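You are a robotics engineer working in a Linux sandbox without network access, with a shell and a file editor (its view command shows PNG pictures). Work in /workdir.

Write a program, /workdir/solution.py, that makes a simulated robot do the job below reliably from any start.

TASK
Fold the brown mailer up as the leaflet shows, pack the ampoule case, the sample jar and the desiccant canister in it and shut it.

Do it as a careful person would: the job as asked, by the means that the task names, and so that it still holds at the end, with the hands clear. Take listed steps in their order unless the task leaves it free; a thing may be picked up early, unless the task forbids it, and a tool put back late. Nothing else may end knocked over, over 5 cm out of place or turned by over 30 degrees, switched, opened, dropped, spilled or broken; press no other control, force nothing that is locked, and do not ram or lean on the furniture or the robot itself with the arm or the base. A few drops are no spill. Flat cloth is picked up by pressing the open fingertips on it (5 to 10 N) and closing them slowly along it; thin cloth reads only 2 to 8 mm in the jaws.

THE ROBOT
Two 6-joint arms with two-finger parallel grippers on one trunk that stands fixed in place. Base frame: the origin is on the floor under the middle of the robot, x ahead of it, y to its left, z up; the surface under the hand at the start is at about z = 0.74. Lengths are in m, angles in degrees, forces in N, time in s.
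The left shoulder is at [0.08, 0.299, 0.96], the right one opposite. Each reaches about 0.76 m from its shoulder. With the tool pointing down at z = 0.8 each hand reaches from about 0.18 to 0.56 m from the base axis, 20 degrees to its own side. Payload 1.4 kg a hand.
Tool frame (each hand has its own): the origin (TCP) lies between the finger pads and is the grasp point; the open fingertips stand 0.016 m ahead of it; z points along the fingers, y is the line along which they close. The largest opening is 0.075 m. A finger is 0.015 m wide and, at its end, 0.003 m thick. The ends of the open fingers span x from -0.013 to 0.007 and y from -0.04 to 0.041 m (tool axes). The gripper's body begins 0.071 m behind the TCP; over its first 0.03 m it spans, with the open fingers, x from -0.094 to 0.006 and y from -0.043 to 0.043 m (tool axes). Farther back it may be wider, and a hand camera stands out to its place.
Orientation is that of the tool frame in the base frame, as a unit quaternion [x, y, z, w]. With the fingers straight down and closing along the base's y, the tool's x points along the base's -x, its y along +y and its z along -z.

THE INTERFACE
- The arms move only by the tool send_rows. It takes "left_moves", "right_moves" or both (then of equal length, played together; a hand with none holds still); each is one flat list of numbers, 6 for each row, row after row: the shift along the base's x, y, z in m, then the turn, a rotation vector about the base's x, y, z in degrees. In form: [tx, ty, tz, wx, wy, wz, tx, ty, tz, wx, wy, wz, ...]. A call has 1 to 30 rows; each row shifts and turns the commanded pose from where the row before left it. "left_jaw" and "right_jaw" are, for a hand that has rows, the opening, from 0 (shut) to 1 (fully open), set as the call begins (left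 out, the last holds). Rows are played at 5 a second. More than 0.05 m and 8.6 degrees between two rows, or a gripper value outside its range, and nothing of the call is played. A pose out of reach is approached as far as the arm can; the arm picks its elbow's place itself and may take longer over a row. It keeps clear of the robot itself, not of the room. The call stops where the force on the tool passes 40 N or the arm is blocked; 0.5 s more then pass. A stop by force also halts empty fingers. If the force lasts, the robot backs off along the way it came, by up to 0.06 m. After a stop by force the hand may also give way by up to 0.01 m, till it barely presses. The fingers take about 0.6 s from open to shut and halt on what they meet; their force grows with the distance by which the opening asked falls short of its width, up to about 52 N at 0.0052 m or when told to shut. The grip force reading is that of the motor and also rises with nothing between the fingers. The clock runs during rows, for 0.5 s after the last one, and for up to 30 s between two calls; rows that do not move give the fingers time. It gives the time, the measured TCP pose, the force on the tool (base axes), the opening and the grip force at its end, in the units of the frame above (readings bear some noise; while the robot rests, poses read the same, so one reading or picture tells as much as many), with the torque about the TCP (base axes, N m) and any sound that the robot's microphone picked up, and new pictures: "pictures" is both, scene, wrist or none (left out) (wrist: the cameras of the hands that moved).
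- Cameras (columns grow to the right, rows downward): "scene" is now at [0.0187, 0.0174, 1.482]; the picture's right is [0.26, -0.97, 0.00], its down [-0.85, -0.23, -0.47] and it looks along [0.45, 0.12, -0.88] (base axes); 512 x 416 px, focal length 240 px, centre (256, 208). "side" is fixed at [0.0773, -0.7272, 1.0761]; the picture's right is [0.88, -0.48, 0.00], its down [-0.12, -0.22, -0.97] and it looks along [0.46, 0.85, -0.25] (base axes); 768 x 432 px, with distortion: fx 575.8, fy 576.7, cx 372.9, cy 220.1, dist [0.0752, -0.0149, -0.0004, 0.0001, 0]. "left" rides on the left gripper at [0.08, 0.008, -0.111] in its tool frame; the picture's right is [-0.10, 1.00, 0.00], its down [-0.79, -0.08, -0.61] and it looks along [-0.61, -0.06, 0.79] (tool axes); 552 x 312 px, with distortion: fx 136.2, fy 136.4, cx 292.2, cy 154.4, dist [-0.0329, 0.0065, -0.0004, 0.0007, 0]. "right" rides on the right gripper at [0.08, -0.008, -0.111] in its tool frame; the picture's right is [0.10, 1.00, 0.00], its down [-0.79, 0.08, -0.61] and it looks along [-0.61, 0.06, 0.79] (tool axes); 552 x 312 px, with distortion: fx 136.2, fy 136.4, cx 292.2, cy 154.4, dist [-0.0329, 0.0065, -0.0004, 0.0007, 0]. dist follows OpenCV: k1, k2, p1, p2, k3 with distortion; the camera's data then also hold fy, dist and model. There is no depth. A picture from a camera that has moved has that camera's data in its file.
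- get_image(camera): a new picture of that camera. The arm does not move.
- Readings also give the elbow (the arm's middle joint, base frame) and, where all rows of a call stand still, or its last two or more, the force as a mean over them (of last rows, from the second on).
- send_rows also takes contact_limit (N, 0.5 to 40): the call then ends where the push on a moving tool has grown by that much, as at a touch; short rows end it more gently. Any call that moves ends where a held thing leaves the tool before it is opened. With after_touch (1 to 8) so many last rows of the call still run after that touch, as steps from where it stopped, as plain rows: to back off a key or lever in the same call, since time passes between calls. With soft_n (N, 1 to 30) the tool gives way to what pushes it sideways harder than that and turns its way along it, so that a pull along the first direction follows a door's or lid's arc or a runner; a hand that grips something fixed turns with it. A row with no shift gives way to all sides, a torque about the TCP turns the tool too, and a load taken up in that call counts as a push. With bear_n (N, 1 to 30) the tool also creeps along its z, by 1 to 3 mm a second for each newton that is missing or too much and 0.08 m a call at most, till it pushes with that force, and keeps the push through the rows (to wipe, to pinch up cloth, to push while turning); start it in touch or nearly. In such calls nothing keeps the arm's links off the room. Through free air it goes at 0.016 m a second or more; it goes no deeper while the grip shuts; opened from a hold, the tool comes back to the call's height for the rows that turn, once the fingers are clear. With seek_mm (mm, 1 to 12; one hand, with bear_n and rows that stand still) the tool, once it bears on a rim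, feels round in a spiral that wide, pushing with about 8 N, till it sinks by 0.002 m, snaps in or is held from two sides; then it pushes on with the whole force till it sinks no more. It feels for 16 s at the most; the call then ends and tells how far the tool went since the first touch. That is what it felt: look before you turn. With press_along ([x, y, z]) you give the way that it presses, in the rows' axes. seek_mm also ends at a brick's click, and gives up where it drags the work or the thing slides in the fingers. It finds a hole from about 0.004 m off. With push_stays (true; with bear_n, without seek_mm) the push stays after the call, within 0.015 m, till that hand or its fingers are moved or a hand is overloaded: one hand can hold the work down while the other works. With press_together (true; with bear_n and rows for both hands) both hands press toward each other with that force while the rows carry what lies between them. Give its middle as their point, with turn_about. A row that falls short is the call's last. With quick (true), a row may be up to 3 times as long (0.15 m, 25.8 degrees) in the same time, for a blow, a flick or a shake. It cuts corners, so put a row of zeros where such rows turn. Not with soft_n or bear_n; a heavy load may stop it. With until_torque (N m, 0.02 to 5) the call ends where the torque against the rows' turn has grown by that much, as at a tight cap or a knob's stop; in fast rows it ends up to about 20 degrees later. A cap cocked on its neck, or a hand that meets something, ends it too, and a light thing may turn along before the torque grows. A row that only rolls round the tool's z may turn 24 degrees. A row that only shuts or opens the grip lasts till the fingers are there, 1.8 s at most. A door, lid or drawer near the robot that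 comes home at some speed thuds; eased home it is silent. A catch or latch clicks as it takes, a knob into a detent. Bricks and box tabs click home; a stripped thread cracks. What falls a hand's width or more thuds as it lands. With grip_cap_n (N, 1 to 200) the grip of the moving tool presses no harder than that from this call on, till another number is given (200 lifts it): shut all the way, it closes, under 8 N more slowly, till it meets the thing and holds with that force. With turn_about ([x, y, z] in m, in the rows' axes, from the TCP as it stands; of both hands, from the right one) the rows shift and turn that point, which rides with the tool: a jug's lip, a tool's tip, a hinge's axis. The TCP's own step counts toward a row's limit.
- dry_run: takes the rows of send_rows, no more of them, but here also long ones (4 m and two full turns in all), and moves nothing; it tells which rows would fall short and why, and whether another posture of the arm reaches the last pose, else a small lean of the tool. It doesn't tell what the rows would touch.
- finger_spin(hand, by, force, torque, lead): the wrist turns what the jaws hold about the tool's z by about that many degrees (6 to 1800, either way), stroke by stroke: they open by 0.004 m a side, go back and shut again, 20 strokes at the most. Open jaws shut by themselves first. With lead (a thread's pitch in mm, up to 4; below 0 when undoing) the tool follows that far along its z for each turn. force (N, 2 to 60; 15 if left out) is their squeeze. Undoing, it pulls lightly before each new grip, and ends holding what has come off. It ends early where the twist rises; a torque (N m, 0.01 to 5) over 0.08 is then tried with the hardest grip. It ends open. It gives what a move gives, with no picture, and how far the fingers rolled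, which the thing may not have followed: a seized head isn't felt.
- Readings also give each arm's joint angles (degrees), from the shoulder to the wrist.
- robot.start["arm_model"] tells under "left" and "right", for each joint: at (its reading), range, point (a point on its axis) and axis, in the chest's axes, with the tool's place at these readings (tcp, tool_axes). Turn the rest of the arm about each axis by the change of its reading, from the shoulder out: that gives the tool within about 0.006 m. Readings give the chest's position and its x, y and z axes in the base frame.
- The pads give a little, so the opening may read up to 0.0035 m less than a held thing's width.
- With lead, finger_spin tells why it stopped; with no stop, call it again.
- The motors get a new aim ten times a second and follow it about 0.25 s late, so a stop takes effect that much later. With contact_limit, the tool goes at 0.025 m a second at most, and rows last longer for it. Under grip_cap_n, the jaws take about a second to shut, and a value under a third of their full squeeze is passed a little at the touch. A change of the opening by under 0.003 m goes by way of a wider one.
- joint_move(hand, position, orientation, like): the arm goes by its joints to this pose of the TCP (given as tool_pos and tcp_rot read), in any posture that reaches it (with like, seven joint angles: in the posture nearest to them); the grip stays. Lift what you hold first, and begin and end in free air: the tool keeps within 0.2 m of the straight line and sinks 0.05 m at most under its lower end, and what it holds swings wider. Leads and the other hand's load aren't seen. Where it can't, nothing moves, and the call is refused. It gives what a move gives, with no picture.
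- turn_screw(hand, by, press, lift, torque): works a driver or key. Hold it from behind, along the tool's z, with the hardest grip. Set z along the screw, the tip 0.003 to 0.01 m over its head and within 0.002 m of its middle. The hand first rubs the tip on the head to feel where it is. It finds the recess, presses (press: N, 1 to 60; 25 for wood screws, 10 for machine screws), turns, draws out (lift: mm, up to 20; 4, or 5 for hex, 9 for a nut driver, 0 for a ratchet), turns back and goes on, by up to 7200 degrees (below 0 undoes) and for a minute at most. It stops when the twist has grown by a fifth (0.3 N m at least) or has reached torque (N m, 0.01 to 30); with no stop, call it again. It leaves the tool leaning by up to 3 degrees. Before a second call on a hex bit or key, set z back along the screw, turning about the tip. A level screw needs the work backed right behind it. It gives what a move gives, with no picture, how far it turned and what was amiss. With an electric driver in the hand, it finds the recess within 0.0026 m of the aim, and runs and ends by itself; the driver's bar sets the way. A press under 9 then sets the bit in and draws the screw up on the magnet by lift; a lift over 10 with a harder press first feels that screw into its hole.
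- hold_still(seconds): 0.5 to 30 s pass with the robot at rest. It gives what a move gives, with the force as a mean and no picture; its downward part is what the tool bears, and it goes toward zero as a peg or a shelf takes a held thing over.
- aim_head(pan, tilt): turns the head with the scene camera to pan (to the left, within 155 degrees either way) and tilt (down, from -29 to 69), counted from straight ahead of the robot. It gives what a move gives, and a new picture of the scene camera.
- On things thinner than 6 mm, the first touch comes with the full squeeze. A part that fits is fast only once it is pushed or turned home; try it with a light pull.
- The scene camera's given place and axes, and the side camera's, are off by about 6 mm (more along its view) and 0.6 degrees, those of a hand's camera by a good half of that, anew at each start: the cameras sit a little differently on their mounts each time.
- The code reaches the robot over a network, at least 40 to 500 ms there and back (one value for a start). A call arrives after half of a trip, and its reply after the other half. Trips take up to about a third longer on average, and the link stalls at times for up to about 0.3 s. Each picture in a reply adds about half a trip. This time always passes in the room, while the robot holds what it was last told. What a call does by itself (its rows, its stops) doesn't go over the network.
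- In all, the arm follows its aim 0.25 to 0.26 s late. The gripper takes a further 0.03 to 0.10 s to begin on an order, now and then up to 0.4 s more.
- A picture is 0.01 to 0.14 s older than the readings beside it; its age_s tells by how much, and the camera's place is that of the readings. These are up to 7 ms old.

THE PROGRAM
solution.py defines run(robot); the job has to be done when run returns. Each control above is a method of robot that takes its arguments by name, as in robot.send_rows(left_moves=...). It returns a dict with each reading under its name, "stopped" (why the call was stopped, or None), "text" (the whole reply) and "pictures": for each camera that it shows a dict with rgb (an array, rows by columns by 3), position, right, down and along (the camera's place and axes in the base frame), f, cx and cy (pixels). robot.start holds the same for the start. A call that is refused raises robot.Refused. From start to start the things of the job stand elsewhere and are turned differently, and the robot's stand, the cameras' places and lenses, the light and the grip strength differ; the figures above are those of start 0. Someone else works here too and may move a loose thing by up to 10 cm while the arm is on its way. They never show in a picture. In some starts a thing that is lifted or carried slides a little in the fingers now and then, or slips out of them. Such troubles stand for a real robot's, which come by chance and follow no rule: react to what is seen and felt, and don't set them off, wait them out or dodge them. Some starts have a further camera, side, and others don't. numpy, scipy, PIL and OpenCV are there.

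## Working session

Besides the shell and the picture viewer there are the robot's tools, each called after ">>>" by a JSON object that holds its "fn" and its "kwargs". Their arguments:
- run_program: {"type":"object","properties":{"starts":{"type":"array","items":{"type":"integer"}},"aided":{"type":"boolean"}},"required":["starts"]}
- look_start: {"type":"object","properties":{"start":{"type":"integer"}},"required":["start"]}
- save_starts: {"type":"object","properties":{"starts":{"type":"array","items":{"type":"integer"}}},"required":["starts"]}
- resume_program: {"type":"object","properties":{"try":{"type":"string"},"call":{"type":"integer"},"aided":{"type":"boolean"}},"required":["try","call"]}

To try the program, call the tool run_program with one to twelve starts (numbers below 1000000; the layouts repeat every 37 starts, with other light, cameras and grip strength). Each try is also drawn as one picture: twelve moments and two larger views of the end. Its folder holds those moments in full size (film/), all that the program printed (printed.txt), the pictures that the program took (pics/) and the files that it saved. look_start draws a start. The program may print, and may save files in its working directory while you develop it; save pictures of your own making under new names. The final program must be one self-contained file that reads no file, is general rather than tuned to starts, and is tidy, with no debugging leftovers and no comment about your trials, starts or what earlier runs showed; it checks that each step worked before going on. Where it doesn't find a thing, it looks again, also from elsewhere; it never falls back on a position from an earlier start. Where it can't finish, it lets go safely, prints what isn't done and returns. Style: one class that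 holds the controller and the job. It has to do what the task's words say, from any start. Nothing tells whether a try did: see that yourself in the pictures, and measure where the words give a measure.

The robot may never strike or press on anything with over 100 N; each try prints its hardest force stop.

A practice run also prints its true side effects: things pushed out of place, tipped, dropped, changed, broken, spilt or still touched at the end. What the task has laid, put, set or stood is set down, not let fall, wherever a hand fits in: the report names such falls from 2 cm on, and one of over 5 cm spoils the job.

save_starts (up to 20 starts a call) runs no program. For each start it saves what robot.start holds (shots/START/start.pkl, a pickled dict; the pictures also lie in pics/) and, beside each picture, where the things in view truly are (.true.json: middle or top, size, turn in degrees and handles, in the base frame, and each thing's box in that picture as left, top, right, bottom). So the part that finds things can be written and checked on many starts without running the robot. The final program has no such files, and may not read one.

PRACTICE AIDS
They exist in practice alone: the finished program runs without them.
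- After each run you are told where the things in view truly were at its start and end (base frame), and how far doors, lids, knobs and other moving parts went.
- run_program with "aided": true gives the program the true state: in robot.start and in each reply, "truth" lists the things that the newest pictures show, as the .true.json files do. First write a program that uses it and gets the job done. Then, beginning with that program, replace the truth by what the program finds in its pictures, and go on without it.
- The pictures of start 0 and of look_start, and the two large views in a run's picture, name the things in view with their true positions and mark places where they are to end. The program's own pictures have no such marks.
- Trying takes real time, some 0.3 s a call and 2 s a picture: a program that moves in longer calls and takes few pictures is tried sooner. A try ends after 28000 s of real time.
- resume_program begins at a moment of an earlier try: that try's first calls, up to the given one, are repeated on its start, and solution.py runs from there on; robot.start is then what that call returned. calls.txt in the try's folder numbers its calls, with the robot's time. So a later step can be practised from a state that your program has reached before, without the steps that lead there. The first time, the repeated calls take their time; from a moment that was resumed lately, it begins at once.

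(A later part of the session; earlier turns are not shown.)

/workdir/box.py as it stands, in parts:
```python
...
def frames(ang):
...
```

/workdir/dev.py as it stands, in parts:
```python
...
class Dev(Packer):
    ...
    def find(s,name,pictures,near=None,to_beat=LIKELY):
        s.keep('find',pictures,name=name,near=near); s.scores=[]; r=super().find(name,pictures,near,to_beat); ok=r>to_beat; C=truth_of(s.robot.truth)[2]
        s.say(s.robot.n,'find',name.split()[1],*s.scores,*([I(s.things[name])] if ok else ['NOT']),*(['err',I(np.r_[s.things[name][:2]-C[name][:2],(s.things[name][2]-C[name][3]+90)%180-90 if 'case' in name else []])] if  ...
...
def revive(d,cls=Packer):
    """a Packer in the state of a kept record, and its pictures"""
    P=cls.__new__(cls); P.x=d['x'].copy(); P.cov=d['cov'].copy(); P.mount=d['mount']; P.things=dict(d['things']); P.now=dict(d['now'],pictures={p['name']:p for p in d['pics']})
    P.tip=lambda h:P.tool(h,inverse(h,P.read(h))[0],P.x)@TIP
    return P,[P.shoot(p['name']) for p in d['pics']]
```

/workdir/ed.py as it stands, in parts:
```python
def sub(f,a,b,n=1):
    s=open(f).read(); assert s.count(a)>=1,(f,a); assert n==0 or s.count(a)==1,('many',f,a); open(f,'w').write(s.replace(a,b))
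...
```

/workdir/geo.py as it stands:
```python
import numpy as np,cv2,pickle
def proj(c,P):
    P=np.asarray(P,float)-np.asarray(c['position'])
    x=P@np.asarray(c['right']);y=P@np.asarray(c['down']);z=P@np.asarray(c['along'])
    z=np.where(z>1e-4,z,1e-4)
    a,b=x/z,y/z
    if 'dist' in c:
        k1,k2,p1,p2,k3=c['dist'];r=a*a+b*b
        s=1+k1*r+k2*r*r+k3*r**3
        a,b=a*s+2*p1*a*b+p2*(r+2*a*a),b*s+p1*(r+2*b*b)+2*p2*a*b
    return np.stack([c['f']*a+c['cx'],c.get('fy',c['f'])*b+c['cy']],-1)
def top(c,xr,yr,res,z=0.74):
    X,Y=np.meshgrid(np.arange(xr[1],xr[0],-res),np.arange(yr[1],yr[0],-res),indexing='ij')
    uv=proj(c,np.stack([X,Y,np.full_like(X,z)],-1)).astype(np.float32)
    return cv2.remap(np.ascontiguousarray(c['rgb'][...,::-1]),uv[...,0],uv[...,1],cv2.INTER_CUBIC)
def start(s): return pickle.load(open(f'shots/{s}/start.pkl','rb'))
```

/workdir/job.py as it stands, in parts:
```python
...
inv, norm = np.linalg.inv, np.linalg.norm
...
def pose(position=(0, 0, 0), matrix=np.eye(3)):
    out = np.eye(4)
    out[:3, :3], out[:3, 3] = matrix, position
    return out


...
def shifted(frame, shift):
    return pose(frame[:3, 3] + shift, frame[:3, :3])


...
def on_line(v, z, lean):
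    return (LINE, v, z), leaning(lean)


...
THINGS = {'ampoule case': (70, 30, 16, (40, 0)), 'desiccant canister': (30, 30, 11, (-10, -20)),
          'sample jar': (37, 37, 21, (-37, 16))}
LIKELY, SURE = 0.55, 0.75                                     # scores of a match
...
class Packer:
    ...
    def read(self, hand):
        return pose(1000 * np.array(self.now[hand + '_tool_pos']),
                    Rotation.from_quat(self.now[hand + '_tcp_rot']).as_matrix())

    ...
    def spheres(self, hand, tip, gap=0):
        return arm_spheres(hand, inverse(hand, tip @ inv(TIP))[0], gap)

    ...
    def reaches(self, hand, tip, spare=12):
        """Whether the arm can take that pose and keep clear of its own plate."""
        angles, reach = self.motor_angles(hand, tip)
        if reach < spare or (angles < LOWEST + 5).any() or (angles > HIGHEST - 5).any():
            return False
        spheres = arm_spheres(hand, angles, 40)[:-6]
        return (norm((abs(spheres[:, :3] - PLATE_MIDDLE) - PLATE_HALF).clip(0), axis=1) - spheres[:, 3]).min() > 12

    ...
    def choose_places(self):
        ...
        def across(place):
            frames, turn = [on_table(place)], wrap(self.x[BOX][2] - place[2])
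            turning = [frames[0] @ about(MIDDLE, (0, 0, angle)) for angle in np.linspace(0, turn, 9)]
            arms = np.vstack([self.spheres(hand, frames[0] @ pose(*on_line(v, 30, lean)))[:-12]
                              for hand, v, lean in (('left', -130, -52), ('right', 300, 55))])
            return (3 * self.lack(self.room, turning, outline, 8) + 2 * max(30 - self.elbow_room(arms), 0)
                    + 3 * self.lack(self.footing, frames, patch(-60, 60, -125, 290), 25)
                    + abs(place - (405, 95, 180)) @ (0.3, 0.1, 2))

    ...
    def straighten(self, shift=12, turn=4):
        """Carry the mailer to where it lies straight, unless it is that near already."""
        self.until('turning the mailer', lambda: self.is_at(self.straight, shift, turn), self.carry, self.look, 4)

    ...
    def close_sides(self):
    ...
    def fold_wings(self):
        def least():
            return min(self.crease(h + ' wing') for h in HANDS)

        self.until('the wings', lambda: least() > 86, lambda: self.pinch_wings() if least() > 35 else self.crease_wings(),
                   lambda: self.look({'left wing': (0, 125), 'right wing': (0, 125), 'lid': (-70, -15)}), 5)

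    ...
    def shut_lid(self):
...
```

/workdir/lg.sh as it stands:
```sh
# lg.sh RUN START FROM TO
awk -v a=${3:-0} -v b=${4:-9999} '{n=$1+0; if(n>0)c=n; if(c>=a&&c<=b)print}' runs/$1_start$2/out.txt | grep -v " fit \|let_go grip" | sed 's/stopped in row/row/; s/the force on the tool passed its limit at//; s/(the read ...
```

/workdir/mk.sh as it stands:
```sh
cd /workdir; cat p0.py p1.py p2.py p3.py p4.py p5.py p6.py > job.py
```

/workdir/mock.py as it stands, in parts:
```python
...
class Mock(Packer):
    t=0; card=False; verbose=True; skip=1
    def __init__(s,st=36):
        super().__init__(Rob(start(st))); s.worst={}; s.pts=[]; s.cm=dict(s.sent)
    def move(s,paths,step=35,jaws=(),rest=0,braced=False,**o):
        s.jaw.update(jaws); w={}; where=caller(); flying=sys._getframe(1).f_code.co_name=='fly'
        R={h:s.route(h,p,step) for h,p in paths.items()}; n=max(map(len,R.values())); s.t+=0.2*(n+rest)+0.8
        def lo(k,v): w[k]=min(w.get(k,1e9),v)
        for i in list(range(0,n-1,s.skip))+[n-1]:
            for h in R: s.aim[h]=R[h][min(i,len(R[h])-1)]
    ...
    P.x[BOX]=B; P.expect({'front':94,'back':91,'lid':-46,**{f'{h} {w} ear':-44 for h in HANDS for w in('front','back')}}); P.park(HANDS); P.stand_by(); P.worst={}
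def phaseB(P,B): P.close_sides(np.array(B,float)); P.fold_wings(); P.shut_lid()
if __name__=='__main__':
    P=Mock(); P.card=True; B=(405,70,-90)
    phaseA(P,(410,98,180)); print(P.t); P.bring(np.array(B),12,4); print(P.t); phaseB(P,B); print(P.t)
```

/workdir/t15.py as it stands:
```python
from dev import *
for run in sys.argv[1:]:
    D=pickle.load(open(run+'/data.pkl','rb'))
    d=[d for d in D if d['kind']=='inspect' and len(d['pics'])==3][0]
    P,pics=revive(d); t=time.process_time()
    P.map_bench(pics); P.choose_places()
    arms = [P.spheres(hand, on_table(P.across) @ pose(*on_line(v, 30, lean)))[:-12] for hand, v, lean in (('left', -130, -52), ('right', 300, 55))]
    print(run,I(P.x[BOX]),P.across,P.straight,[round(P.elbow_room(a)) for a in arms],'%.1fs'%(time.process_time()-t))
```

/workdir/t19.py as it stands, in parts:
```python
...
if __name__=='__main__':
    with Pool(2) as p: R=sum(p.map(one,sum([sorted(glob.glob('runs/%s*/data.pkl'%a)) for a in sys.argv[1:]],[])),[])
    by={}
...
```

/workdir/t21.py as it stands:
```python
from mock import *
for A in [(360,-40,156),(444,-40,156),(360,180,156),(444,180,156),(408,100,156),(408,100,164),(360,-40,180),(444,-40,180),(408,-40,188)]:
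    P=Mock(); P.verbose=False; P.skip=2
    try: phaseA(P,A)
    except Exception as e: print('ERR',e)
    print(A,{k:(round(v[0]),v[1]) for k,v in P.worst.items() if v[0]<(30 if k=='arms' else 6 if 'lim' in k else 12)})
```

```bash
cd /workdir; sed -i 's/t=0; card=False/t=0; check=False/; s/if s.card and (flying or s.card==.all.)/if s.check and (flying or s.check=="all")/; s/P.card=True/P.check=True/' mock.py
python3 - <<'E'
s=open('/workdir/mock.py').read()
s=s.replace("def phaseB(P,B): P.close_sides(np.array(B,float)); P.fold_wings(); P.shut_lid()","def phaseB(P,B): P.straight=np.array(B,float); P.close_sides(); P.fold_wings(); P.shut_lid()")
s=s.replace("P.bring(np.array(B),12,4)","P.straight=np.array(B,float); P.straighten()")
open('/workdir/mock.py','w').write(s)
E
sed -i 's/^for A in .*/for A in [(420,-40,156),(444,-20,164),(444,180,180),(360,-40,156),(444,-40,156),(360,180,156),(444,180,156),(408,100,156),(408,100,164),(360,-40,180),(444,-40,180),(408,-40,188)]:/' t21.py; time python3 t21.py
```

```text
(420, -40, 156) {'arms': (22, 'overfold:1330'), 'cmd': (-3, 'overfold:1326'), 'llim': (6, 'fold_front:1340'), 'rplate': (-18, 'crease_front:1319')}
(444, -20, 164) {'arms': (22, 'overfold:1330'), 'cmd': (-1, 'overfold:1326')}
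(444, 180, 180) {'arms': (22, 'overfold:1330'), 'cmd': (7, 'overfold:1326')}
(360, -40, 156) {'arms': (22, 'overfold:1330'), 'cmd': (1, 'overfold:1326'), 'rplate': (-18, 'crease_front:1319')}
(444, -40, 156) {'arms': (22, 'overfold:1330'), 'cmd': (-4, 'overfold:1328'), 'lreach': (-6, 'fold_front:1340'), 'llim': (-3, 'fold_front:1340'), 'rplate': (-10, 'under_lid:1311')}
(360, 180, 156) {'arms': (22, 'overfold:1330'), 'cmd': (5, 'overfold:1326'), 'llim': (-7, 'fold_front:1340'), 'rlim': (-3, 'under_lid:1311'), 'rplate': (-18, 'crease_front:1319')}
(444, 180, 156) {'arms': (22, 'overfold:1330'), 'cmd': (-2, 'overfold:1326'), 'lreach': (-35, 'fold_front:1340'), 'llim': (-24, 'fold_front:1340'), 'rplate': (-10, 'under_lid:1311')}
(408, 100, 156) {'arms': (22, 'overfold:1330'), 'cmd': (1, 'overfold:1326'), 'llim': (-9, 'fold_front:1340'), 'rplate': (-18, 'crease_front:1319')}
(408, 100, 164) {'arms': (22, 'overfold:1330'), 'cmd': (5, 'overfold:1326'), 'rplate': (0, 'under_lid:1311')}
(360, -40, 180) {'arms': (22, 'overfold:1330')}
(444, -40, 180) {'arms': (22, 'overfold:1330'), 'cmd': (8, 'overfold:1328'), 'rlim': (3, 'look_at:1375')}
(408, -40, 188) {'arms': (22, 'overfold:1330'), 'cmd': (10, 'overfold:1330'), 'rlim': (-9, 'look_at:1375')}
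real	1m1.973s
user	0m59.735s
sys	0m0.184s
```

```bash
cd /workdir; sed -n '1311p;1319p;1340p' job.py; cat ed.py; python3 - <<'E'
from ed import *
sub('p5.py','''            arms = np.vstack([self.spheres(hand, frames[0] @ pose(*on_line(v, 30, lean)))[:-12]
                              for hand, v, lean in (('left', -130, -52), ('right', 300, 55))])
''','''            tips = [(hand, frames[0] @ pose(*on_line(v, z, lean)))
                    for hand, v, z, lean in (('left', -130, 40, -52), ('right', 290, 15, 55))]
            arms = np.vstack([self.spheres(*tip)[:-12] for tip in tips])
            hard = sum(not self.reaches(hand, shifted(tip, (0, 0, z))) for hand, tip in tips for z in (0, 50))
''')
sub('p5.py','''                    + abs(place - (405, 95, 180)) @ (0.3, 0.1, 2))''','''                    + abs(place - (405, 95, 180)) @ (0.3, 0.1, 2) + 300 * hard)''')
E
sh mk.sh; python3 t15.py runs/064_start0 runs/064_start12 runs/064_start16 runs/064_start23 runs/064_start3 runs/064_start32
```

```text
        self.go('right', [on_line(v, z, 55) for v, z in ((283, 15), (272, 7), (250, 8))], 15)
        self.go('right', [around(hinge, a, r, leaning(55), 4, 0.7) for a, r in up])
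        self.fly({'right': self.at(*on_line(50, 70, 45))[0], 'left': self.at(*on_line(-130, 40, -52))[0]}, 90, jaw=0)
def sub(f,a,b,n=1):
    s=open(f).read(); assert s.count(a)>=1,(f,a); assert n==0 or s.count(a)==1,('many',f,a); open(f,'w').write(s.replace(a,b))
def between(f,a,b,new):
    s=open(f).read(); i=s.index(a); j=s.index(b,i) if b else len(s); open(f,'w').write(s[:i]+new+s[j:])
runs/064_start0 452,108,-72 [396 120 180] [422  55 -90] [32, 24] 6.2s
runs/064_start12 521,-24,143 [432 -40 164] [446 -35 -90] [18, 31] 6.2s
runs/064_start16 559,215,33 [444 180 180] [422  55 -90] [68, 8] 6.5s
runs/064_start23 421,12,-143 [444 -20 164] [446 -35 -90] [76, 39] 6.3s
runs/064_start3 533,11,114 [372  80 180] [422  55 -90] [47, 25] 5.8s
runs/064_start32 414,20,-72 [408 100 180] [422  55 -90] [39, 31] 5.8s
```

```bash
cd /workdir; cat > t22.py <<'E'
from dev import *
import glob
for run in sorted(glob.glob('runs/%s_start*'%sys.argv[1])):
    try: D=pickle.load(open(run+'/data.pkl','rb'))
    except Exception: continue
    out=[]
    for d in D:
        if d['kind']=='find' and d['name']==(sys.argv[2] if len(sys.argv)>2 else 'sample jar'):
            P,pics=revive(d); n=d['name']
            r=P.find(n,pics,d['near'],0)
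            out.append('%d:%.2f'%(d['n'],r)+('(%.0f)'%norm(P.things[n][:2]-d['C'][n][:2]) if n in d['C'] and r>0 else ''))
    print(run,*out)
E
time python3 t22.py '06[0-4]'
```

```text
Traceback (most recent call last):
  File "/workdir/t22.py", line 8, in <module>
    if d['kind']=='find' and d['name']==(sys.argv[2] if len(sys.argv)>2 else 'sample jar'):
       ~^^^^^^^^
KeyError: 'kind'

real	0m1.246s
user	0m1.249s
sys	0m0.133s
```

>>> {"fn": "run_program", "kwargs": {"starts": [3,32,0,16,12,23], "aided": true}}

```text
start 3: the program ran to its end; ended at 957 s after 371 calls; force stops 0; side effects: none; picture: runs/066_start3/film.png
truly, at the start (base frame, m): brown mailer middle [0.541, 0.011, 0.741], turned 114.0 degrees; ampoule case middle [0.358, -0.259, 0.749], turned 34.0 degrees; brown mailer inside top [0.537, 0.009, 0.743], turned 114.0 degrees; sample jar middle [0.476, 0.342, 0.752], turned -127.0 degrees; desiccant canister middle [0.371, 0.154, 0.748], turned 103.0 degrees; brown mailer tuck flap middle [0.32, -0.088, 0.741], turned to -0.0 degrees (shut 90.0, open 0.0); brown mailer lid middle [0.391, -0.056, 0.741], turned to -0.0 degrees (shut 90.0, open 0.0); brown mailer left lid wing middle [0.432, -0.151, 0.741], turned to 0.0 degrees (shut 90.0, open 0.0); brown mailer right lid wing middle [0.348, 0.037, 0.741], turned to 0.0 degrees (shut 90.0, open 0.0); brown mailer back wall middle [0.465, -0.023, 0.741], turned to -0.0 degrees (shut 90.0, open 0.0); brown mailer left back ear middle [0.513, -0.126, 0.741], turned to 0.0 degrees (shut 90.0, open 0.0); brown mailer right back ear middle [0.42, 0.081, 0.741], turned to 0.0 degrees (shut 90.0, open 0.0); brown mailer right inner wall middle [0.465, 0.181, 0.741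], turned to 0.0 degrees (shut 90.0, open 0.0); brown mailer right wall top middle [0.478, 0.152, 0.741], turned to 0.0 degrees (shut 90.0, open 0.0); brown mailer right outer wall middle [0.491, 0.122, 0.741], turned to -0.0 degrees (shut 90.0, open 0.0); brown mailer left outer wall middle [0.591, -0.101, 0.741], turned to -0.0 degrees (shut 90.0, open 0.0)
truly, at the end (base frame, m): brown mailer middle [0.468, 0.032, 0.741], turned -90.0 degrees; ampoule case middle [0.466, -0.01, 0.752], turned -1.0 degrees; brown mailer inside top [0.472, 0.032, 0.743], turned -90.0 degrees; sample jar middle [0.483, 0.069, 0.755], turned -132.0 degrees; desiccant canister middle [0.45, 0.039, 0.751], turned 124.0 degrees; brown mailer left wall top middle [0.468, 0.122, 0.8], turned to 81.0 degrees (shut 90.0, open 0.0); brown mailer left front ear middle [0.436, 0.122, 0.77], turned to 89.4 degrees (shut 90.0, open 0.0); brown mailer left outer wall middle [0.468, 0.125, 0.771], turned to 89.5 degrees (shut 90.0, open 0.0); brown mailer left inner wall middle [0.468, 0.118, 0.772], turned to 98.2 degrees (shut 90.0, open 0.0); brown mailer left lid wing middle [0.474, 0.111, 0.776], turned to 98.0 degrees (shut 90.0, open 0.0); hose plug middle [0.445, -0.445, 0.747], turned -180.0 degrees; hose plug middle [0.49, -0.405, 0.747], turned -180.0 degrees; brown mailer left back ear middle [0.5, 0.122, 0.771], turned to 89.4 degrees (shut 90.0, open 0.0); brown mailer right wall top middle [0.468, -0.058, 0.8], turned to 84.5 degrees (shut 90.0, open 0.0); hose plug middle [0.4, -0.49, 0.747], turned -180.0 degrees; brown mailer right front ear middle [0.437, -0.058, 0.77], turned to 89.4 degrees (shut 90.0, open 0.0)
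truly, parts that move: brown mailer tuck flap turns from 90 (shut) to 0 (open) degrees: -0 at the start, -2.1 to 116 on the way, 82 at the end; brown mailer lid turns from 90 (shut) to 0 (open) degrees: -0 at the start, -83.1 to 96.9 on the way, 96.9 at the end; brown mailer left lid wing turns from 90 (shut) to 0 (open) degrees: 0 at the start, -0.1 to 172 on the way, 98 at the end; brown mailer right lid wing turns from 90 (shut) to 0 (open) degrees: 0 at the start, 0 to 172 on the way, 102.2 at the end; brown mailer back wall turns from 90 (shut) to 0 (open) degrees: -0 at the start, -0.8 to 159.5 on the way, 85.6 at the end; brown mailer left back ear turns from 90 (shut) to 0 (open) degrees: 0 at the start, -73.6 to 157.1 on the way, 89.4 at the end; brown mailer right back ear turns from 90 (shut) to 0 (open) degrees: 0 at the start, -73.6 to 163.6 on the way, 89.5 at the end; brown mailer right inner wall turns from 90 (shut) to 0 (open) degrees: 0 at the start, 0 to 110.5 on the way, 94.8 at the end
The mailer is folded, packed and shut.

start 32: the program ran to its end; ended at 394 s after 117 calls; force stops 0; side effects: none; picture: runs/066_start32/film.png
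truly, at the start (base frame, m): brown mailer middle [0.421, 0.021, 0.741], turned -73.0 degrees; ampoule case middle [0.439, -0.334, 0.749], turned 146.0 degrees; brown mailer inside top [0.425, 0.022, 0.743], turned -73.0 degrees; sample jar middle [0.526, 0.402, 0.752], turned 171.0 degrees; desiccant canister middle [0.417, 0.345, 0.748], turned -171.0 degrees; brown mailer left inner wall middle [0.365, 0.199, 0.741], turned to 0.0 degrees (shut 90.0, open 0.0); brown mailer left wall top middle [0.375, 0.169, 0.741], turned to 0.0 degrees (shut 90.0, open 0.0); brown mailer front wall middle [0.342, -0.004, 0.741], turned to 0.0 degrees (shut 90.0, open 0.0); brown mailer left outer wall middle [0.384, 0.138, 0.741], turned to -0.0 degrees (shut 90.0, open 0.0); brown mailer left front ear middle [0.309, 0.105, 0.741], turned to -0.0 degrees (shut 90.0, open 0.0); brown mailer right front ear middle [0.377, -0.112, 0.741], turned to -0.0 degrees (shut 90.0, open 0.0); brown mailer left back ear middle [0.465, 0.154, 0.741], turned to 0.0 degrees (shut 90.0, open 0.0); brown mailer right outer wall middle [0.457, -0.096, 0.741], turned to -0.0 degrees (shut 90.0, open 0.0); brown mailer right wall top middle [0.467, -0.127, 0.741], turned to 0.0 degrees (shut 90.0, open 0.0); brown mailer left lid wing middle [0.547, 0.169, 0.741], turned to 0.0 degrees (shut 90.0, open 0.0); brown mailer right inner wall middle [0.477, -0.157, 0.741], turned to 0.0 degrees (shut 90.0, open 0.0)
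truly, at the end (base frame, m): brown mailer middle [0.408, 0.125, 0.742], turned -173.0 degrees; ampoule case middle [0.439, -0.334, 0.749], turned 146.0 degrees; brown mailer inside top [0.408, 0.121, 0.743], turned -173.0 degrees; sample jar middle [0.526, 0.402, 0.752], turned 171.0 degrees; desiccant canister middle [0.417, 0.345, 0.748], turned -171.0 degrees; brown mailer right front ear middle [0.293, 0.179, 0.77], turned to -42.7 degrees (shut 90.0, open 0.0); brown mailer front wall middle [0.402, 0.176, 0.77], turned to 95.0 degrees (shut 90.0, open 0.0); brown mailer tuck flap middle [0.437, -0.104, 0.795], turned to -1.1 degrees (shut 90.0, open 0.0); brown mailer left front ear middle [0.506, 0.206, 0.77], turned to -42.6 degrees (shut 90.0, open 0.0); brown mailer right outer wall middle [0.286, 0.11, 0.742], turned to 0.1 degrees (shut 90.0, open 0.0); brown mailer right wall top middle [0.254, 0.106, 0.742], turned to 0.2 degrees (shut 90.0, open 0.0); brown mailer right lid wing middle [0.326, -0.047, 0.763], turned to 0.1 degrees (shut 90.0, open 0.0); brown mailer right inner wall middle [0.223, 0.102, 0.742], turned to -0.0 degrees (shut 90.0, open 0.0); hose plug middle [0.49, -0.455, 0.747], turned -180.0 degrees; hose plug middle [0.445, -0.495, 0.747], turned -180.0 degrees; brown mailer lid middle [0.428, -0.033, 0.763], turned to 24.4 degrees (shut 90.0, open 0.0)
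truly, parts that move: brown mailer left inner wall turns from 90 (shut) to 0 (open) degrees: 0 at the start, 0 to 0 on the way, -0 at the end; brown mailer left wall top turns from 90 (shut) to 0 (open) degrees: 0 at the start, 0 to 0.3 on the way, 0.1 at the end; brown mailer front wall turns from 90 (shut) to 0 (open) degrees: 0 at the start, 0 to 160.1 on the way, 95 at the end; brown mailer left outer wall turns from 90 (shut) to 0 (open) degrees: -0 at the start, -0 to 2.7 on the way, 0.3 at the end; brown mailer left front ear turns from 90 (shut) to 0 (open) degrees: -0 at the start, -75.4 to 0.2 on the way, -42.6 at the end; brown mailer right front ear turns from 90 (shut) to 0 (open) degrees: -0 at the start, -75.4 to 0.2 on the way, -42.7 at the end; brown mailer left back ear turns from 90 (shut) to 0 (open) degrees: 0 at the start, 0 to 0.5 on the way, 0.5 at the end; brown mailer right outer wall turns from 90 (shut) to 0 (open) degrees: -0 at the start, -0 to 3.2 on the way, 0.1 at the end
Gave up: could not manage the back wall. Not done: raising the front and back walls, turning the mailer, folding in the ears and locking the sides, packing the things, folding the wings, shutting the lid.

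start 0: the program ran to its end; ended at 985 s after 398 calls; force stops 0; side effects: none; picture: runs/066_start0/film.png
truly, at the start (base frame, m): brown mailer middle [0.449, 0.107, 0.742], turned -72.0 degrees; ampoule case middle [0.337, -0.204, 0.749], turned 98.0 degrees; brown mailer inside top [0.453, 0.108, 0.743], turned -72.0 degrees; sample jar middle [0.33, 0.352, 0.752], turned -32.0 degrees; desiccant canister middle [0.508, 0.336, 0.748], turned 88.0 degrees; brown mailer right front ear middle [0.407, -0.026, 0.741], turned to -0.0 degrees (shut 90.0, open 0.0); brown mailer front wall middle [0.371, 0.082, 0.741], turned to 0.0 degrees (shut 90.0, open 0.0); brown mailer left inner wall middle [0.391, 0.285, 0.742], turned to 0.0 degrees (shut 90.0, open 0.0); brown mailer left wall top middle [0.401, 0.254, 0.742], turned to -0.0 degrees (shut 90.0, open 0.0); brown mailer left front ear middle [0.336, 0.19, 0.741], turned to -0.0 degrees (shut 90.0, open 0.0); brown mailer right outer wall middle [0.487, -0.009, 0.742], turned to 0.0 degrees (shut 90.0, open 0.0); brown mailer left outer wall middle [0.411, 0.224, 0.742], turned to -0.0 degrees (shut 90.0, open 0.0); brown mailer right wall top middle [0.497, -0.04, 0.742], turned to 0.0 degrees (shut 90.0, open 0.0); brown mailer right inner wall middle [0.507, -0.07, 0.742], turned to 0.0 degrees (shut 90.0, open 0.0); brown mailer left back ear middle [0.492, 0.241, 0.742], turned to 0.0 degrees (shut 90.0, open 0.0); brown mailer right back ear middle [0.562, 0.025, 0.742], turned to 0.0 degrees (shut 90.0, open 0.0)
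truly, at the end (base frame, m): brown mailer middle [0.467, 0.046, 0.741], turned -78.0 degrees; ampoule case middle [0.465, 0.002, 0.752], turned 7.0 degrees; brown mailer inside top [0.471, 0.047, 0.743], turned -78.0 degrees; sample jar middle [0.472, 0.083, 0.755], turned -32.0 degrees; desiccant canister middle [0.433, 0.048, 0.751], turned 94.0 degrees; brown mailer left lid wing middle [0.456, 0.124, 0.816], turned to 98.1 degrees (shut 90.0, open 0.0); brown mailer left wall top middle [0.448, 0.134, 0.8], turned to 85.1 degrees (shut 90.0, open 0.0); brown mailer tuck flap middle [0.422, 0.036, 0.857], turned to 55.9 degrees (shut 90.0, open 0.0); brown mailer left front ear middle [0.419, 0.128, 0.769], turned to 89.5 degrees (shut 90.0, open 0.0); brown mailer left outer wall middle [0.447, 0.137, 0.771], turned to 89.5 degrees (shut 90.0, open 0.0); brown mailer left inner wall middle [0.449, 0.13, 0.772], turned to 94.1 degrees (shut 90.0, open 0.0); brown mailer left back ear middle [0.481, 0.141, 0.772], turned to 89.5 degrees (shut 90.0, open 0.0); brown mailer lid middle [0.486, 0.05, 0.832], turned to 57.7 degrees (shut 90.0, open 0.0); hose plug middle [0.44, -0.455, 0.747], turned -180.0 degrees; hose plug middle [0.395, -0.495, 0.747], turned -180.0 degrees; brown mailer front wall middle [0.414, 0.035, 0.77], turned to 90.1 degrees (shut 90.0, open 0.0)
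truly, parts that move: brown mailer right front ear turns from 90 (shut) to 0 (open) degrees: -0 at the start, -75.7 to 153.2 on the way, 89.5 at the end; brown mailer front wall turns from 90 (shut) to 0 (open) degrees: 0 at the start, 0 to 160.2 on the way, 90.1 at the end; brown mailer left inner wall turns from 90 (shut) to 0 (open) degrees: 0 at the start, 0 to 103.9 on the way, 94.1 at the end; brown mailer left wall top turns from 90 (shut) to 0 (open) degrees: -0 at the start, -0.2 to 99.3 on the way, 85.1 at the end; brown mailer left front ear turns from 90 (shut) to 0 (open) degrees: -0 at the start, -75.7 to 160.9 on the way, 89.5 at the end; brown mailer right outer wall turns from 90 (shut) to 0 (open) degrees: 0 at the start, -6.5 to 90.4 on the way, 89.6 at the end; brown mailer left outer wall turns from 90 (shut) to 0 (open) degrees: -0 at the start, -0 to 90.5 on the way, 89.5 at the end; brown mailer right wall top turns from 90 (shut) to 0 (open) degrees: 0 at the start, 0 to 99.5 on the way, 81.7 at the end
Setback with shutting the lid: the fingers did not meet the card
Setback with shutting the lid: the fingers slipped off the tuck
Setback with shutting the lid: the fingers slipped off the tuck
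Setback with shutting the lid: the fingers slipped off the tuck
Gave up: could not manage shutting the lid. Not done: shutting the lid.

start 16: the program ran to its end; ended at 107 s after 58 calls; force stops 0; side effects: none; picture: runs/066_start16/film.png
truly, at the start (base frame, m): brown mailer middle [0.558, 0.219, 0.741], turned 33.0 degrees; ampoule case middle [0.374, -0.132, 0.749], turned -56.0 degrees; brown mailer inside top [0.556, 0.223, 0.743], turned 33.0 degrees; sample jar middle [0.386, 0.519, 0.752], turned -30.0 degrees; desiccant canister middle [0.637, 0.405, 0.748], turned 83.0 degrees; brown mailer left inner wall middle [0.402, 0.117, 0.741], turned to 0.0 degrees (shut 90.0, open 0.0); brown mailer left wall top middle [0.429, 0.134, 0.741], turned to 0.0 degrees (shut 90.0, open 0.0); brown mailer left lid wing middle [0.381, 0.3, 0.741], turned to 0.0 degrees (shut 90.0, open 0.0); brown mailer left outer wall middle [0.456, 0.152, 0.741], turned to -0.0 degrees (shut 90.0, open 0.0); brown mailer left front ear middle [0.508, 0.089, 0.741], turned to -0.0 degrees (shut 90.0, open 0.0); brown mailer tuck flap middle [0.424, 0.422, 0.741], turned to -0.0 degrees (shut 90.0, open 0.0); brown mailer left back ear middle [0.418, 0.225, 0.741], turned to 0.0 degrees (shut 90.0, open 0.0); brown mailer lid middle [0.467, 0.357, 0.741], turned to -0.0 degrees (shut 90.0, open 0.0); brown mailer back wall middle [0.512, 0.289, 0.741], turned to -0.0 degrees (shut 90.0, open 0.0); brown mailer right lid wing middle [0.553, 0.414, 0.741], turned to 0.0 degrees (shut 90.0, open 0.0); brown mailer front wall middle [0.603, 0.15, 0.741], turned to 0.0 degrees (shut 90.0, open 0.0)
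truly, at the end (base frame, m): brown mailer middle [0.558, 0.219, 0.741], turned 33.0 degrees; ampoule case middle [0.46, -0.268, 0.749], turned -176.0 degrees; brown mailer inside top [0.556, 0.223, 0.743], turned 33.0 degrees; sample jar middle [0.386, 0.519, 0.752], turned -30.0 degrees; desiccant canister middle [0.637, 0.405, 0.748], turned 83.0 degrees; brown mailer left lid wing middle [0.381, 0.3, 0.741], turned to 0.0 degrees (shut 90.0, open 0.0); brown mailer left back ear middle [0.418, 0.225, 0.741], turned to 0.0 degrees (shut 90.0, open 0.0); hose plug middle [0.445, -0.395, 0.747], turned -180.0 degrees; hose plug middle [0.4, -0.44, 0.747], turned -180.0 degrees; brown mailer lid middle [0.467, 0.357, 0.741], turned to -0.0 degrees (shut 90.0, open 0.0); brown mailer tuck flap middle [0.424, 0.422, 0.741], turned to -0.0 degrees (shut 90.0, open 0.0); hose plug middle [0.49, -0.355, 0.747], turned -180.0 degrees; hose plug middle [0.355, -0.475, 0.747], turned -180.0 degrees; brown mailer back wall middle [0.512, 0.289, 0.741], turned to -0.0 degrees (shut 90.0, open 0.0); brown mailer left wall top middle [0.429, 0.134, 0.741], turned to 0.0 degrees (shut 90.0, open 0.0); brown mailer left inner wall middle [0.402, 0.117, 0.741], turned to 0.0 degrees (shut 90.0, open 0.0)
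truly, parts that move: brown mailer left inner wall turns from 90 (shut) to 0 (open) degrees: 0 at the start, 0 to 0 on the way, 0 at the end; brown mailer left wall top turns from 90 (shut) to 0 (open) degrees: 0 at the start, 0 to 0 on the way, 0 at the end; brown mailer left lid wing turns from 90 (shut) to 0 (open) degrees: 0 at the start, 0 to 0 on the way, 0 at the end; brown mailer left outer wall turns from 90 (shut) to 0 (open) degrees: -0 at the start, -0 to -0 on the way, -0 at the end; brown mailer left front ear turns from 90 (shut) to 0 (open) degrees: -0 at the start, -0 to -0 on the way, -0 at the end; brown mailer tuck flap turns from 90 (shut) to 0 (open) degrees: -0 at the start, -0 to -0 on the way, -0 at the end; brown mailer left back ear turns from 90 (shut) to 0 (open) degrees: 0 at the start, 0 to 0 on the way, 0 at the end; brown mailer lid turns from 90 (shut) to 0 (open) degrees: -0 at the start, -0 to -0 on the way, -0 at the end
Setback with setting the desiccant canister aside: the desiccant canister is not where it was
Setback with setting the desiccant canister aside: the desiccant canister is not where it was
Setback with setting the desiccant canister aside: the desiccant canister is not where it was
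Setback with setting the desiccant canister aside: the desiccant canister is not where it was
Gave up: could not manage setting the desiccant canister aside. Not done: clearing the bench, laying out the blank, raising the front and back walls, turning the mailer, folding in the ears and locking the sides, packing the things, folding the wings, shutting the lid.

start 12: the program ran to its end; ended at 679 s after 292 calls; force stops 0; side effects: none; picture: runs/066_start12/film.png
truly, at the start (base frame, m): brown mailer middle [0.525, -0.029, 0.741], turned 143.0 degrees; ampoule case middle [0.301, -0.314, 0.749], turned 127.0 degrees; brown mailer inside top [0.522, -0.032, 0.743], turned 143.0 degrees; sample jar middle [0.588, 0.229, 0.752], turned -6.0 degrees; desiccant canister middle [0.645, 0.071, 0.748], turned 145.0 degrees; brown mailer right inner wall middle [0.376, 0.084, 0.741], turned to -0.0 degrees (shut 90.0, open 0.0); brown mailer right wall top middle [0.402, 0.065, 0.741], turned to -0.0 degrees (shut 90.0, open 0.0); brown mailer right lid wing middle [0.343, -0.098, 0.741], turned to 0.0 degrees (shut 90.0, open 0.0); brown mailer right outer wall middle [0.427, 0.045, 0.741], turned to -0.0 degrees (shut 90.0, open 0.0); brown mailer right back ear middle [0.385, -0.025, 0.741], turned to 0.0 degrees (shut 90.0, open 0.0); brown mailer tuck flap middle [0.378, -0.222, 0.741], turned to -0.0 degrees (shut 90.0, open 0.0); brown mailer lid middle [0.425, -0.16, 0.741], turned to -0.0 degrees (shut 90.0, open 0.0); brown mailer right front ear middle [0.484, 0.105, 0.741], turned to -0.0 degrees (shut 90.0, open 0.0); brown mailer back wall middle [0.474, -0.095, 0.741], turned to -0.0 degrees (shut 90.0, open 0.0); brown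 mailer left lid wing middle [0.507, -0.223, 0.741], turned to 0.0 degrees (shut 90.0, open 0.0); brown mailer front wall middle [0.575, 0.037, 0.741], turned to 0.0 degrees (shut 90.0, open 0.0)
truly, at the end (base frame, m): brown mailer middle [0.463, -0.046, 0.741], turned -90.0 degrees; ampoule case middle [0.323, -0.485, 0.749], turned 146.0 degrees; brown mailer inside top [0.467, -0.046, 0.743], turned -90.0 degrees; sample jar middle [0.588, 0.229, 0.752], turned -6.0 degrees; desiccant canister middle [0.627, 0.172, 0.748], turned -175.0 degrees; brown mailer right wall top middle [0.462, -0.136, 0.801], turned to 69.6 degrees (shut 90.0, open 0.0); brown mailer left inner wall middle [0.465, 0.132, 0.781], turned to -0.1 degrees (shut 90.0, open 0.0); brown mailer right lid wing middle [0.554, -0.149, 0.838], turned to 0.1 degrees (shut 90.0, open 0.0); brown mailer right front ear middle [0.432, -0.135, 0.769], turned to 89.5 degrees (shut 90.0, open 0.0); brown mailer right outer wall middle [0.462, -0.139, 0.771], turned to 89.8 degrees (shut 90.0, open 0.0); brown mailer right inner wall middle [0.462, -0.132, 0.773], turned to 109.0 degrees (shut 90.0, open 0.0); brown mailer left wall top middle [0.464, 0.104, 0.767], turned to 0.1 degrees (shut 90.0, open 0.0); brown mailer right back ear middle [0.493, -0.136, 0.77], turned to 89.5 degrees (shut 90.0, open 0.0); brown mailer left lid wing middle [0.556, 0.057, 0.838], turned to -0.0 degrees (shut 90.0, open 0.0); brown mailer left front ear middle [0.434, 0.045, 0.769], turned to 90.1 degrees (shut 90.0, open 0.0); brown mailer front wall middle [0.409, -0.045, 0.77], turned to 90.2 degrees (shut 90.0, open 0.0)
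truly, parts that move: brown mailer right inner wall turns from 90 (shut) to 0 (open) degrees: -0 at the start, -0 to 111.9 on the way, 109 at the end; brown mailer right wall top turns from 90 (shut) to 0 (open) degrees: -0 at the start, -0 to 99.2 on the way, 69.6 at the end; brown mailer right lid wing turns from 90 (shut) to 0 (open) degrees: 0 at the start, 0 to 1.3 on the way, 0.1 at the end; brown mailer right outer wall turns from 90 (shut) to 0 (open) degrees: -0 at the start, -6 to 90.4 on the way, 89.8 at the end; brown mailer right back ear turns from 90 (shut) to 0 (open) degrees: 0 at the start, -71.1 to 163.8 on the way, 89.5 at the end; brown mailer tuck flap turns from 90 (shut) to 0 (open) degrees: -0 at the start, -1.3 to 6.7 on the way, -0.9 at the end; brown mailer lid turns from 90 (shut) to 0 (open) degrees: -0 at the start, -84.6 to 89 on the way, -42.6 at the end; brown mailer right front ear turns from 90 (shut) to 0 (open) degrees: -0 at the start, -76.7 to 149.8 on the way, 89.5 at the end
Gave up: could not manage locking the right side. Not done: folding in the ears and locking the sides, packing the things, folding the wings, shutting the lid.

start 23: the program ran to its end; ended at 1134 s after 445 calls; force stops 1, the hardest at 40 N; side effects: none; picture: runs/066_start23/film.png
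truly, at the start (base frame, m): brown mailer middle [0.423, 0.011, 0.741], turned -143.0 degrees; ampoule case middle [0.402, -0.285, 0.749], turned 38.0 degrees; brown mailer inside top [0.425, 0.008, 0.743], turned -143.0 degrees; sample jar middle [0.676, 0.238, 0.752], turned 163.0 degrees; desiccant canister middle [0.708, 0.101, 0.748], turned -58.0 degrees; brown mailer right inner wall middle [0.273, -0.1, 0.741], turned to 0.0 degrees (shut 90.0, open 0.0); brown mailer right wall top middle [0.298, -0.081, 0.741], turned to 0.0 degrees (shut 90.0, open 0.0); brown mailer right outer wall middle [0.324, -0.062, 0.741], turned to -0.0 degrees (shut 90.0, open 0.0); brown mailer right back ear middle [0.38, -0.122, 0.741], turned to 0.0 degrees (shut 90.0, open 0.0); brown mailer right front ear middle [0.283, 0.009, 0.741], turned to -0.0 degrees (shut 90.0, open 0.0); brown mailer right lid wing middle [0.438, -0.183, 0.741], turned to 0.0 degrees (shut 90.0, open 0.0); brown mailer front wall middle [0.373, 0.078, 0.741], turned to -0.0 degrees (shut 90.0, open 0.0); brown mailer back wall middle [0.472, -0.056, 0.741], turned to -0.0 degrees (shut 90.0, open 0.0); brown mailer left front ear middle [0.465, 0.144, 0.741], turned to -0.0 degrees (shut 90.0, open 0.0); brown mailer lid middle [0.521, -0.121, 0.741], turned to -0.0 degrees (shut 90.0, open 0.0); brown mailer tuck flap middle [0.567, -0.183, 0.741], turned to -0.0 degrees (shut 90.0, open 0.0)
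truly, at the end (base frame, m): brown mailer middle [0.471, -0.035, 0.741], turned -90.0 degrees; ampoule case middle [0.473, -0.07, 0.752], turned 1.0 degrees; brown mailer inside top [0.475, -0.035, 0.743], turned -90.0 degrees; sample jar middle [0.486, 0.005, 0.755], turned 140.0 degrees; desiccant canister middle [0.447, -0.025, 0.751], turned -40.0 degrees; brown mailer right wall top middle [0.47, -0.125, 0.8], turned to 80.7 degrees (shut 90.0, open 0.0); brown mailer right front ear middle [0.44, -0.124, 0.769], turned to 89.5 degrees (shut 90.0, open 0.0); brown mailer right outer wall middle [0.47, -0.128, 0.771], turned to 89.6 degrees (shut 90.0, open 0.0); brown mailer right inner wall middle [0.47, -0.121, 0.772], turned to 98.5 degrees (shut 90.0, open 0.0); brown mailer right lid wing middle [0.476, -0.113, 0.776], turned to 98.6 degrees (shut 90.0, open 0.0); brown mailer left wall top middle [0.471, 0.056, 0.8], turned to 80.9 degrees (shut 90.0, open 0.0); brown mailer right back ear middle [0.502, -0.125, 0.771], turned to 89.5 degrees (shut 90.0, open 0.0); hose plug middle [0.131, -0.421, 0.747], turned 135.0 degrees; brown mailer left front ear middle [0.441, 0.056, 0.769], turned to 90.0 degrees (shut 90.0, open 0.0); brown mailer left outer wall middle [0.471, 0.059, 0.771], turned to 89.6 degrees (shut 90.0, open 0.0); brown mailer lid middle [0.476, -0.035, 0.797], turned to 96.4 degrees (shut 90.0, open 0.0)
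truly, parts that move: brown mailer right inner wall turns from 90 (shut) to 0 (open) degrees: 0 at the start, 0 to 110.3 on the way, 98.5 at the end; brown mailer right wall top turns from 90 (shut) to 0 (open) degrees: 0 at the start, 0 to 99.3 on the way, 80.7 at the end; brown mailer right outer wall turns from 90 (shut) to 0 (open) degrees: -0 at the start, -0.3 to 90.4 on the way, 89.6 at the end; brown mailer right back ear turns from 90 (shut) to 0 (open) degrees: 0 at the start, -74 to 168.8 on the way, 89.5 at the end; brown mailer right front ear turns from 90 (shut) to 0 (open) degrees: -0 at the start, -77.3 to 152.8 on the way, 89.5 at the end; brown mailer right lid wing turns from 90 (shut) to 0 (open) degrees: 0 at the start, 0 to 172 on the way, 98.6 at the end; brown mailer front wall turns from 90 (shut) to 0 (open) degrees: -0 at the start, -0 to 160.7 on the way, 89.8 at the end; brown mailer back wall turns from 90 (shut) to 0 (open) degrees: -0 at the start, -0.8 to 159.6 on the way, 86 at the end
Setback with packing the desiccant canister: the desiccant canister is not where it was
The mailer is folded, packed and shut.
```

View /workdir/runs/066_start3/film.png

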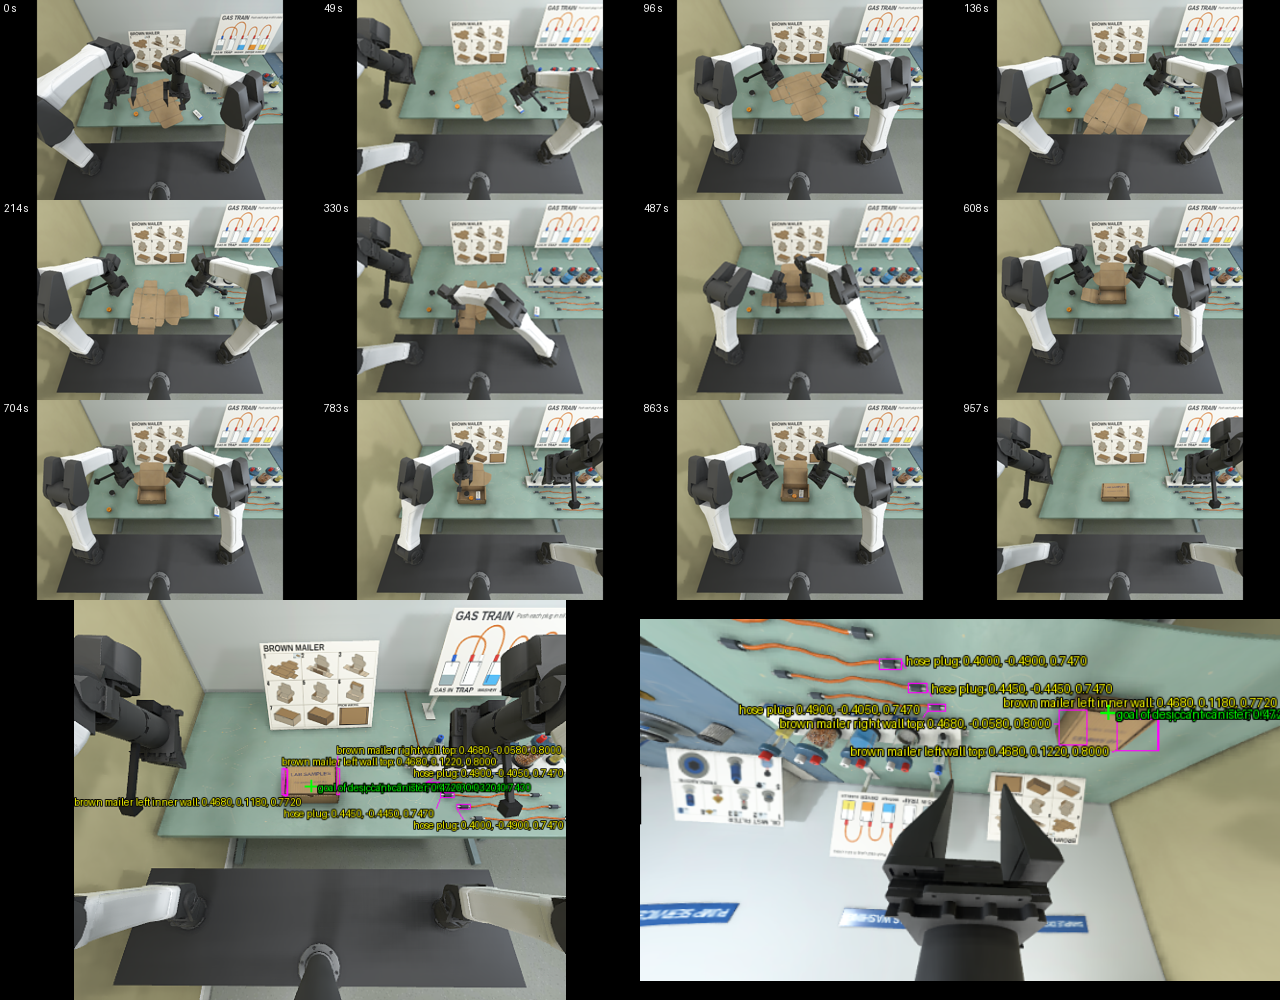

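```bash
cd /workdir; cp job.py old/job_066.py; W=170 sh lg.sh 066 32 55 120
```

```text
55 overfold L 30,-73,46 e0,-1,2 F-1,1,0 front=96 Lfe=-43 Rfe=-43 M=412,99,-177/0
56 fold_front L 32,-86,79 e2,-1,-1 F0,1,0 
58 SEE 404,99,-177 err -8,0,0 front=95(96) Lfe=-41(-43) Rfe=-42(-43) lid=14(14) back=-0(0) s:292/297/301 l:213/213/319 r:137/141/290 3.5s 
-- the back wall call 58 t=204 cpu=39
60 under_lid/press L 29,-21,5 e-1,1,2 F0,0,-15 
61 under_lid R 34,249,5 e4,-1,-3 F0,1,0 
62 fold_back R 30,59,167 e0,1,-2 F0,0,1 lid=42
63 fold_back R 34,229,59 e4,1,-1 F0,-1,0 lid=25 tuck=0
64 fold_back R 29,107,14 e-1,9,-4 F-1,-5,-1 front=95 lid=15 M=411,108,-176/0
65 overfold/bend R 27,81,53 e-3,-10,15 F0,-1,0 lid=25
66 overfold/bend R 30,49,58 e0,-6,5 F0,0,0 
67 overfold/bend R 34,25,43 e4,-2,-3 F0,1,0 
68 overfold/bend R 33,20,37 e3,-1,-4 F0,0,0 
69 overfold R 46,16,11 e16,2,-27 F0,0,-1 
70 overfold R 53,11,6 e23,0,-27 F0,-7,-16 
73 overfold R 32,73,41 e2,1,-3 F0,0,0 
74 fold_back R 31,288,58 e1,-2,-2 F0,1,1 lid=24 tuck=-1
76 SEE 402,107,-176 err -9,-1,0 back=-1(-0) Lbe=-1 Rbe=1 lid=27(24) tuck=-4(-1) front=94(95) s:282/288/292 l:217/218/322 r:117/120/277 3.8s 
-- the back wall call 76 t=262 cpu=44
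78 under_lid/press L 32,-21,5 e2,1,2 F0,0,-15 M=411,107,-176/0
79 under_lid R 34,249,5 e4,-1,-3 F0,1,0 
80 fold_back R 31,57,170 e1,-1,2 F0,-1,0 lid=37 tuck=1
81 fold_back R 32,229,58 e2,1,-2 F0,-1,0 lid=24 tuck=0
82 fold_back R 32,110,12 e2,12,-6 F-1,-5,-1 lid=14 M=410,115,-174/0
83 overfold/bend R 29,82,52 e-1,-9,14 F0,-1,0 lid=25
84 overfold/bend R 30,51,59 e0,-6,5 F1,0,-1 
85 overfold/bend R 34,27,46 e4,-2,-2 F0,0,0 
86 overfold/bend R 34,19,37 e4,-1,-4 F0,0,0 
87 overfold R 48,15,10 e18,1,-28 F0,0,-1 
88 overfold R 54,9,6 e24,-1,-27 F0,-7,-16 
91 overfold R 33,74,41 e3,2,-3 F0,0,0 
92 fold_back R 34,291,58 e4,1,-2 F-1,-1,0 tuck=-1
94 SEE 401,115,-174 err -9,0,0 back=4(0) Lbe=-3 Rbe=-4 lid=17(25) tuck=6(-1) front=94(95) s:281/289/292 l:204/213/323 r:112/117/281 3.7s 
-- the back wall call 94 t=320 cpu=49
96 under_lid/press L 30,-21,5 e0,1,2 F0,0,-15 
97 under_lid R 33,250,5 e3,0,-3 F0,0,0 
98 fold_back R 29,55,168 e-1,-3,0 F0,1,1 lid=40 tuck=1
99 fold_back R 33,230,59 e3,2,-1 F-1,-1,-1 lid=24 tuck=0
100 fold_back R 31,106,16 e1,8,-2 F0,-3,0 lid=16 M=408,126,-173/0
101 overfold/bend R 30,82,53 e0,-9,15 F-1,-1,0 lid=24
102 overfold/bend R 32,51,58 e2,-6,4 F1,1,-1 
103 overfold/bend R 33,26,44 e3,-3,-2 F0,0,0 
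104 overfold/bend R 35,20,36 e5,-1,-5 F0,0,-1 
105 overfold R 49,14,8 e19,0,-30 F1,1,0 
106 overfold R 54,8,6 e24,-2,-27 F1,-6,-16 
109 overfold R 32,74,42 e2,1,-2 F0,0,0 M=408,125,-173/0
110 fold_back R 30,290,60 e0,0,0 F0,0,0 tuck=-1
112 SEE 399,125,-173 err -9,0,0 back=1(0) Lbe=-0 Rbe=-1 lid=21(24) tuck=3(-1) front=94(95) s:282/284/288 l:215/220/323 r:119/122/282 3.6s 
!! Gave up: could not manage the back wall. Not done: raising the front and back walls, turning the mailer, folding in the ears and locking the sides, packing the things,
113 let_go L -22,-159,130 e0,0,0 F0,0,0 R 39,301,128 e2,2,-1 F0,0,0 
END call 117 t=393 cpu=54 
```

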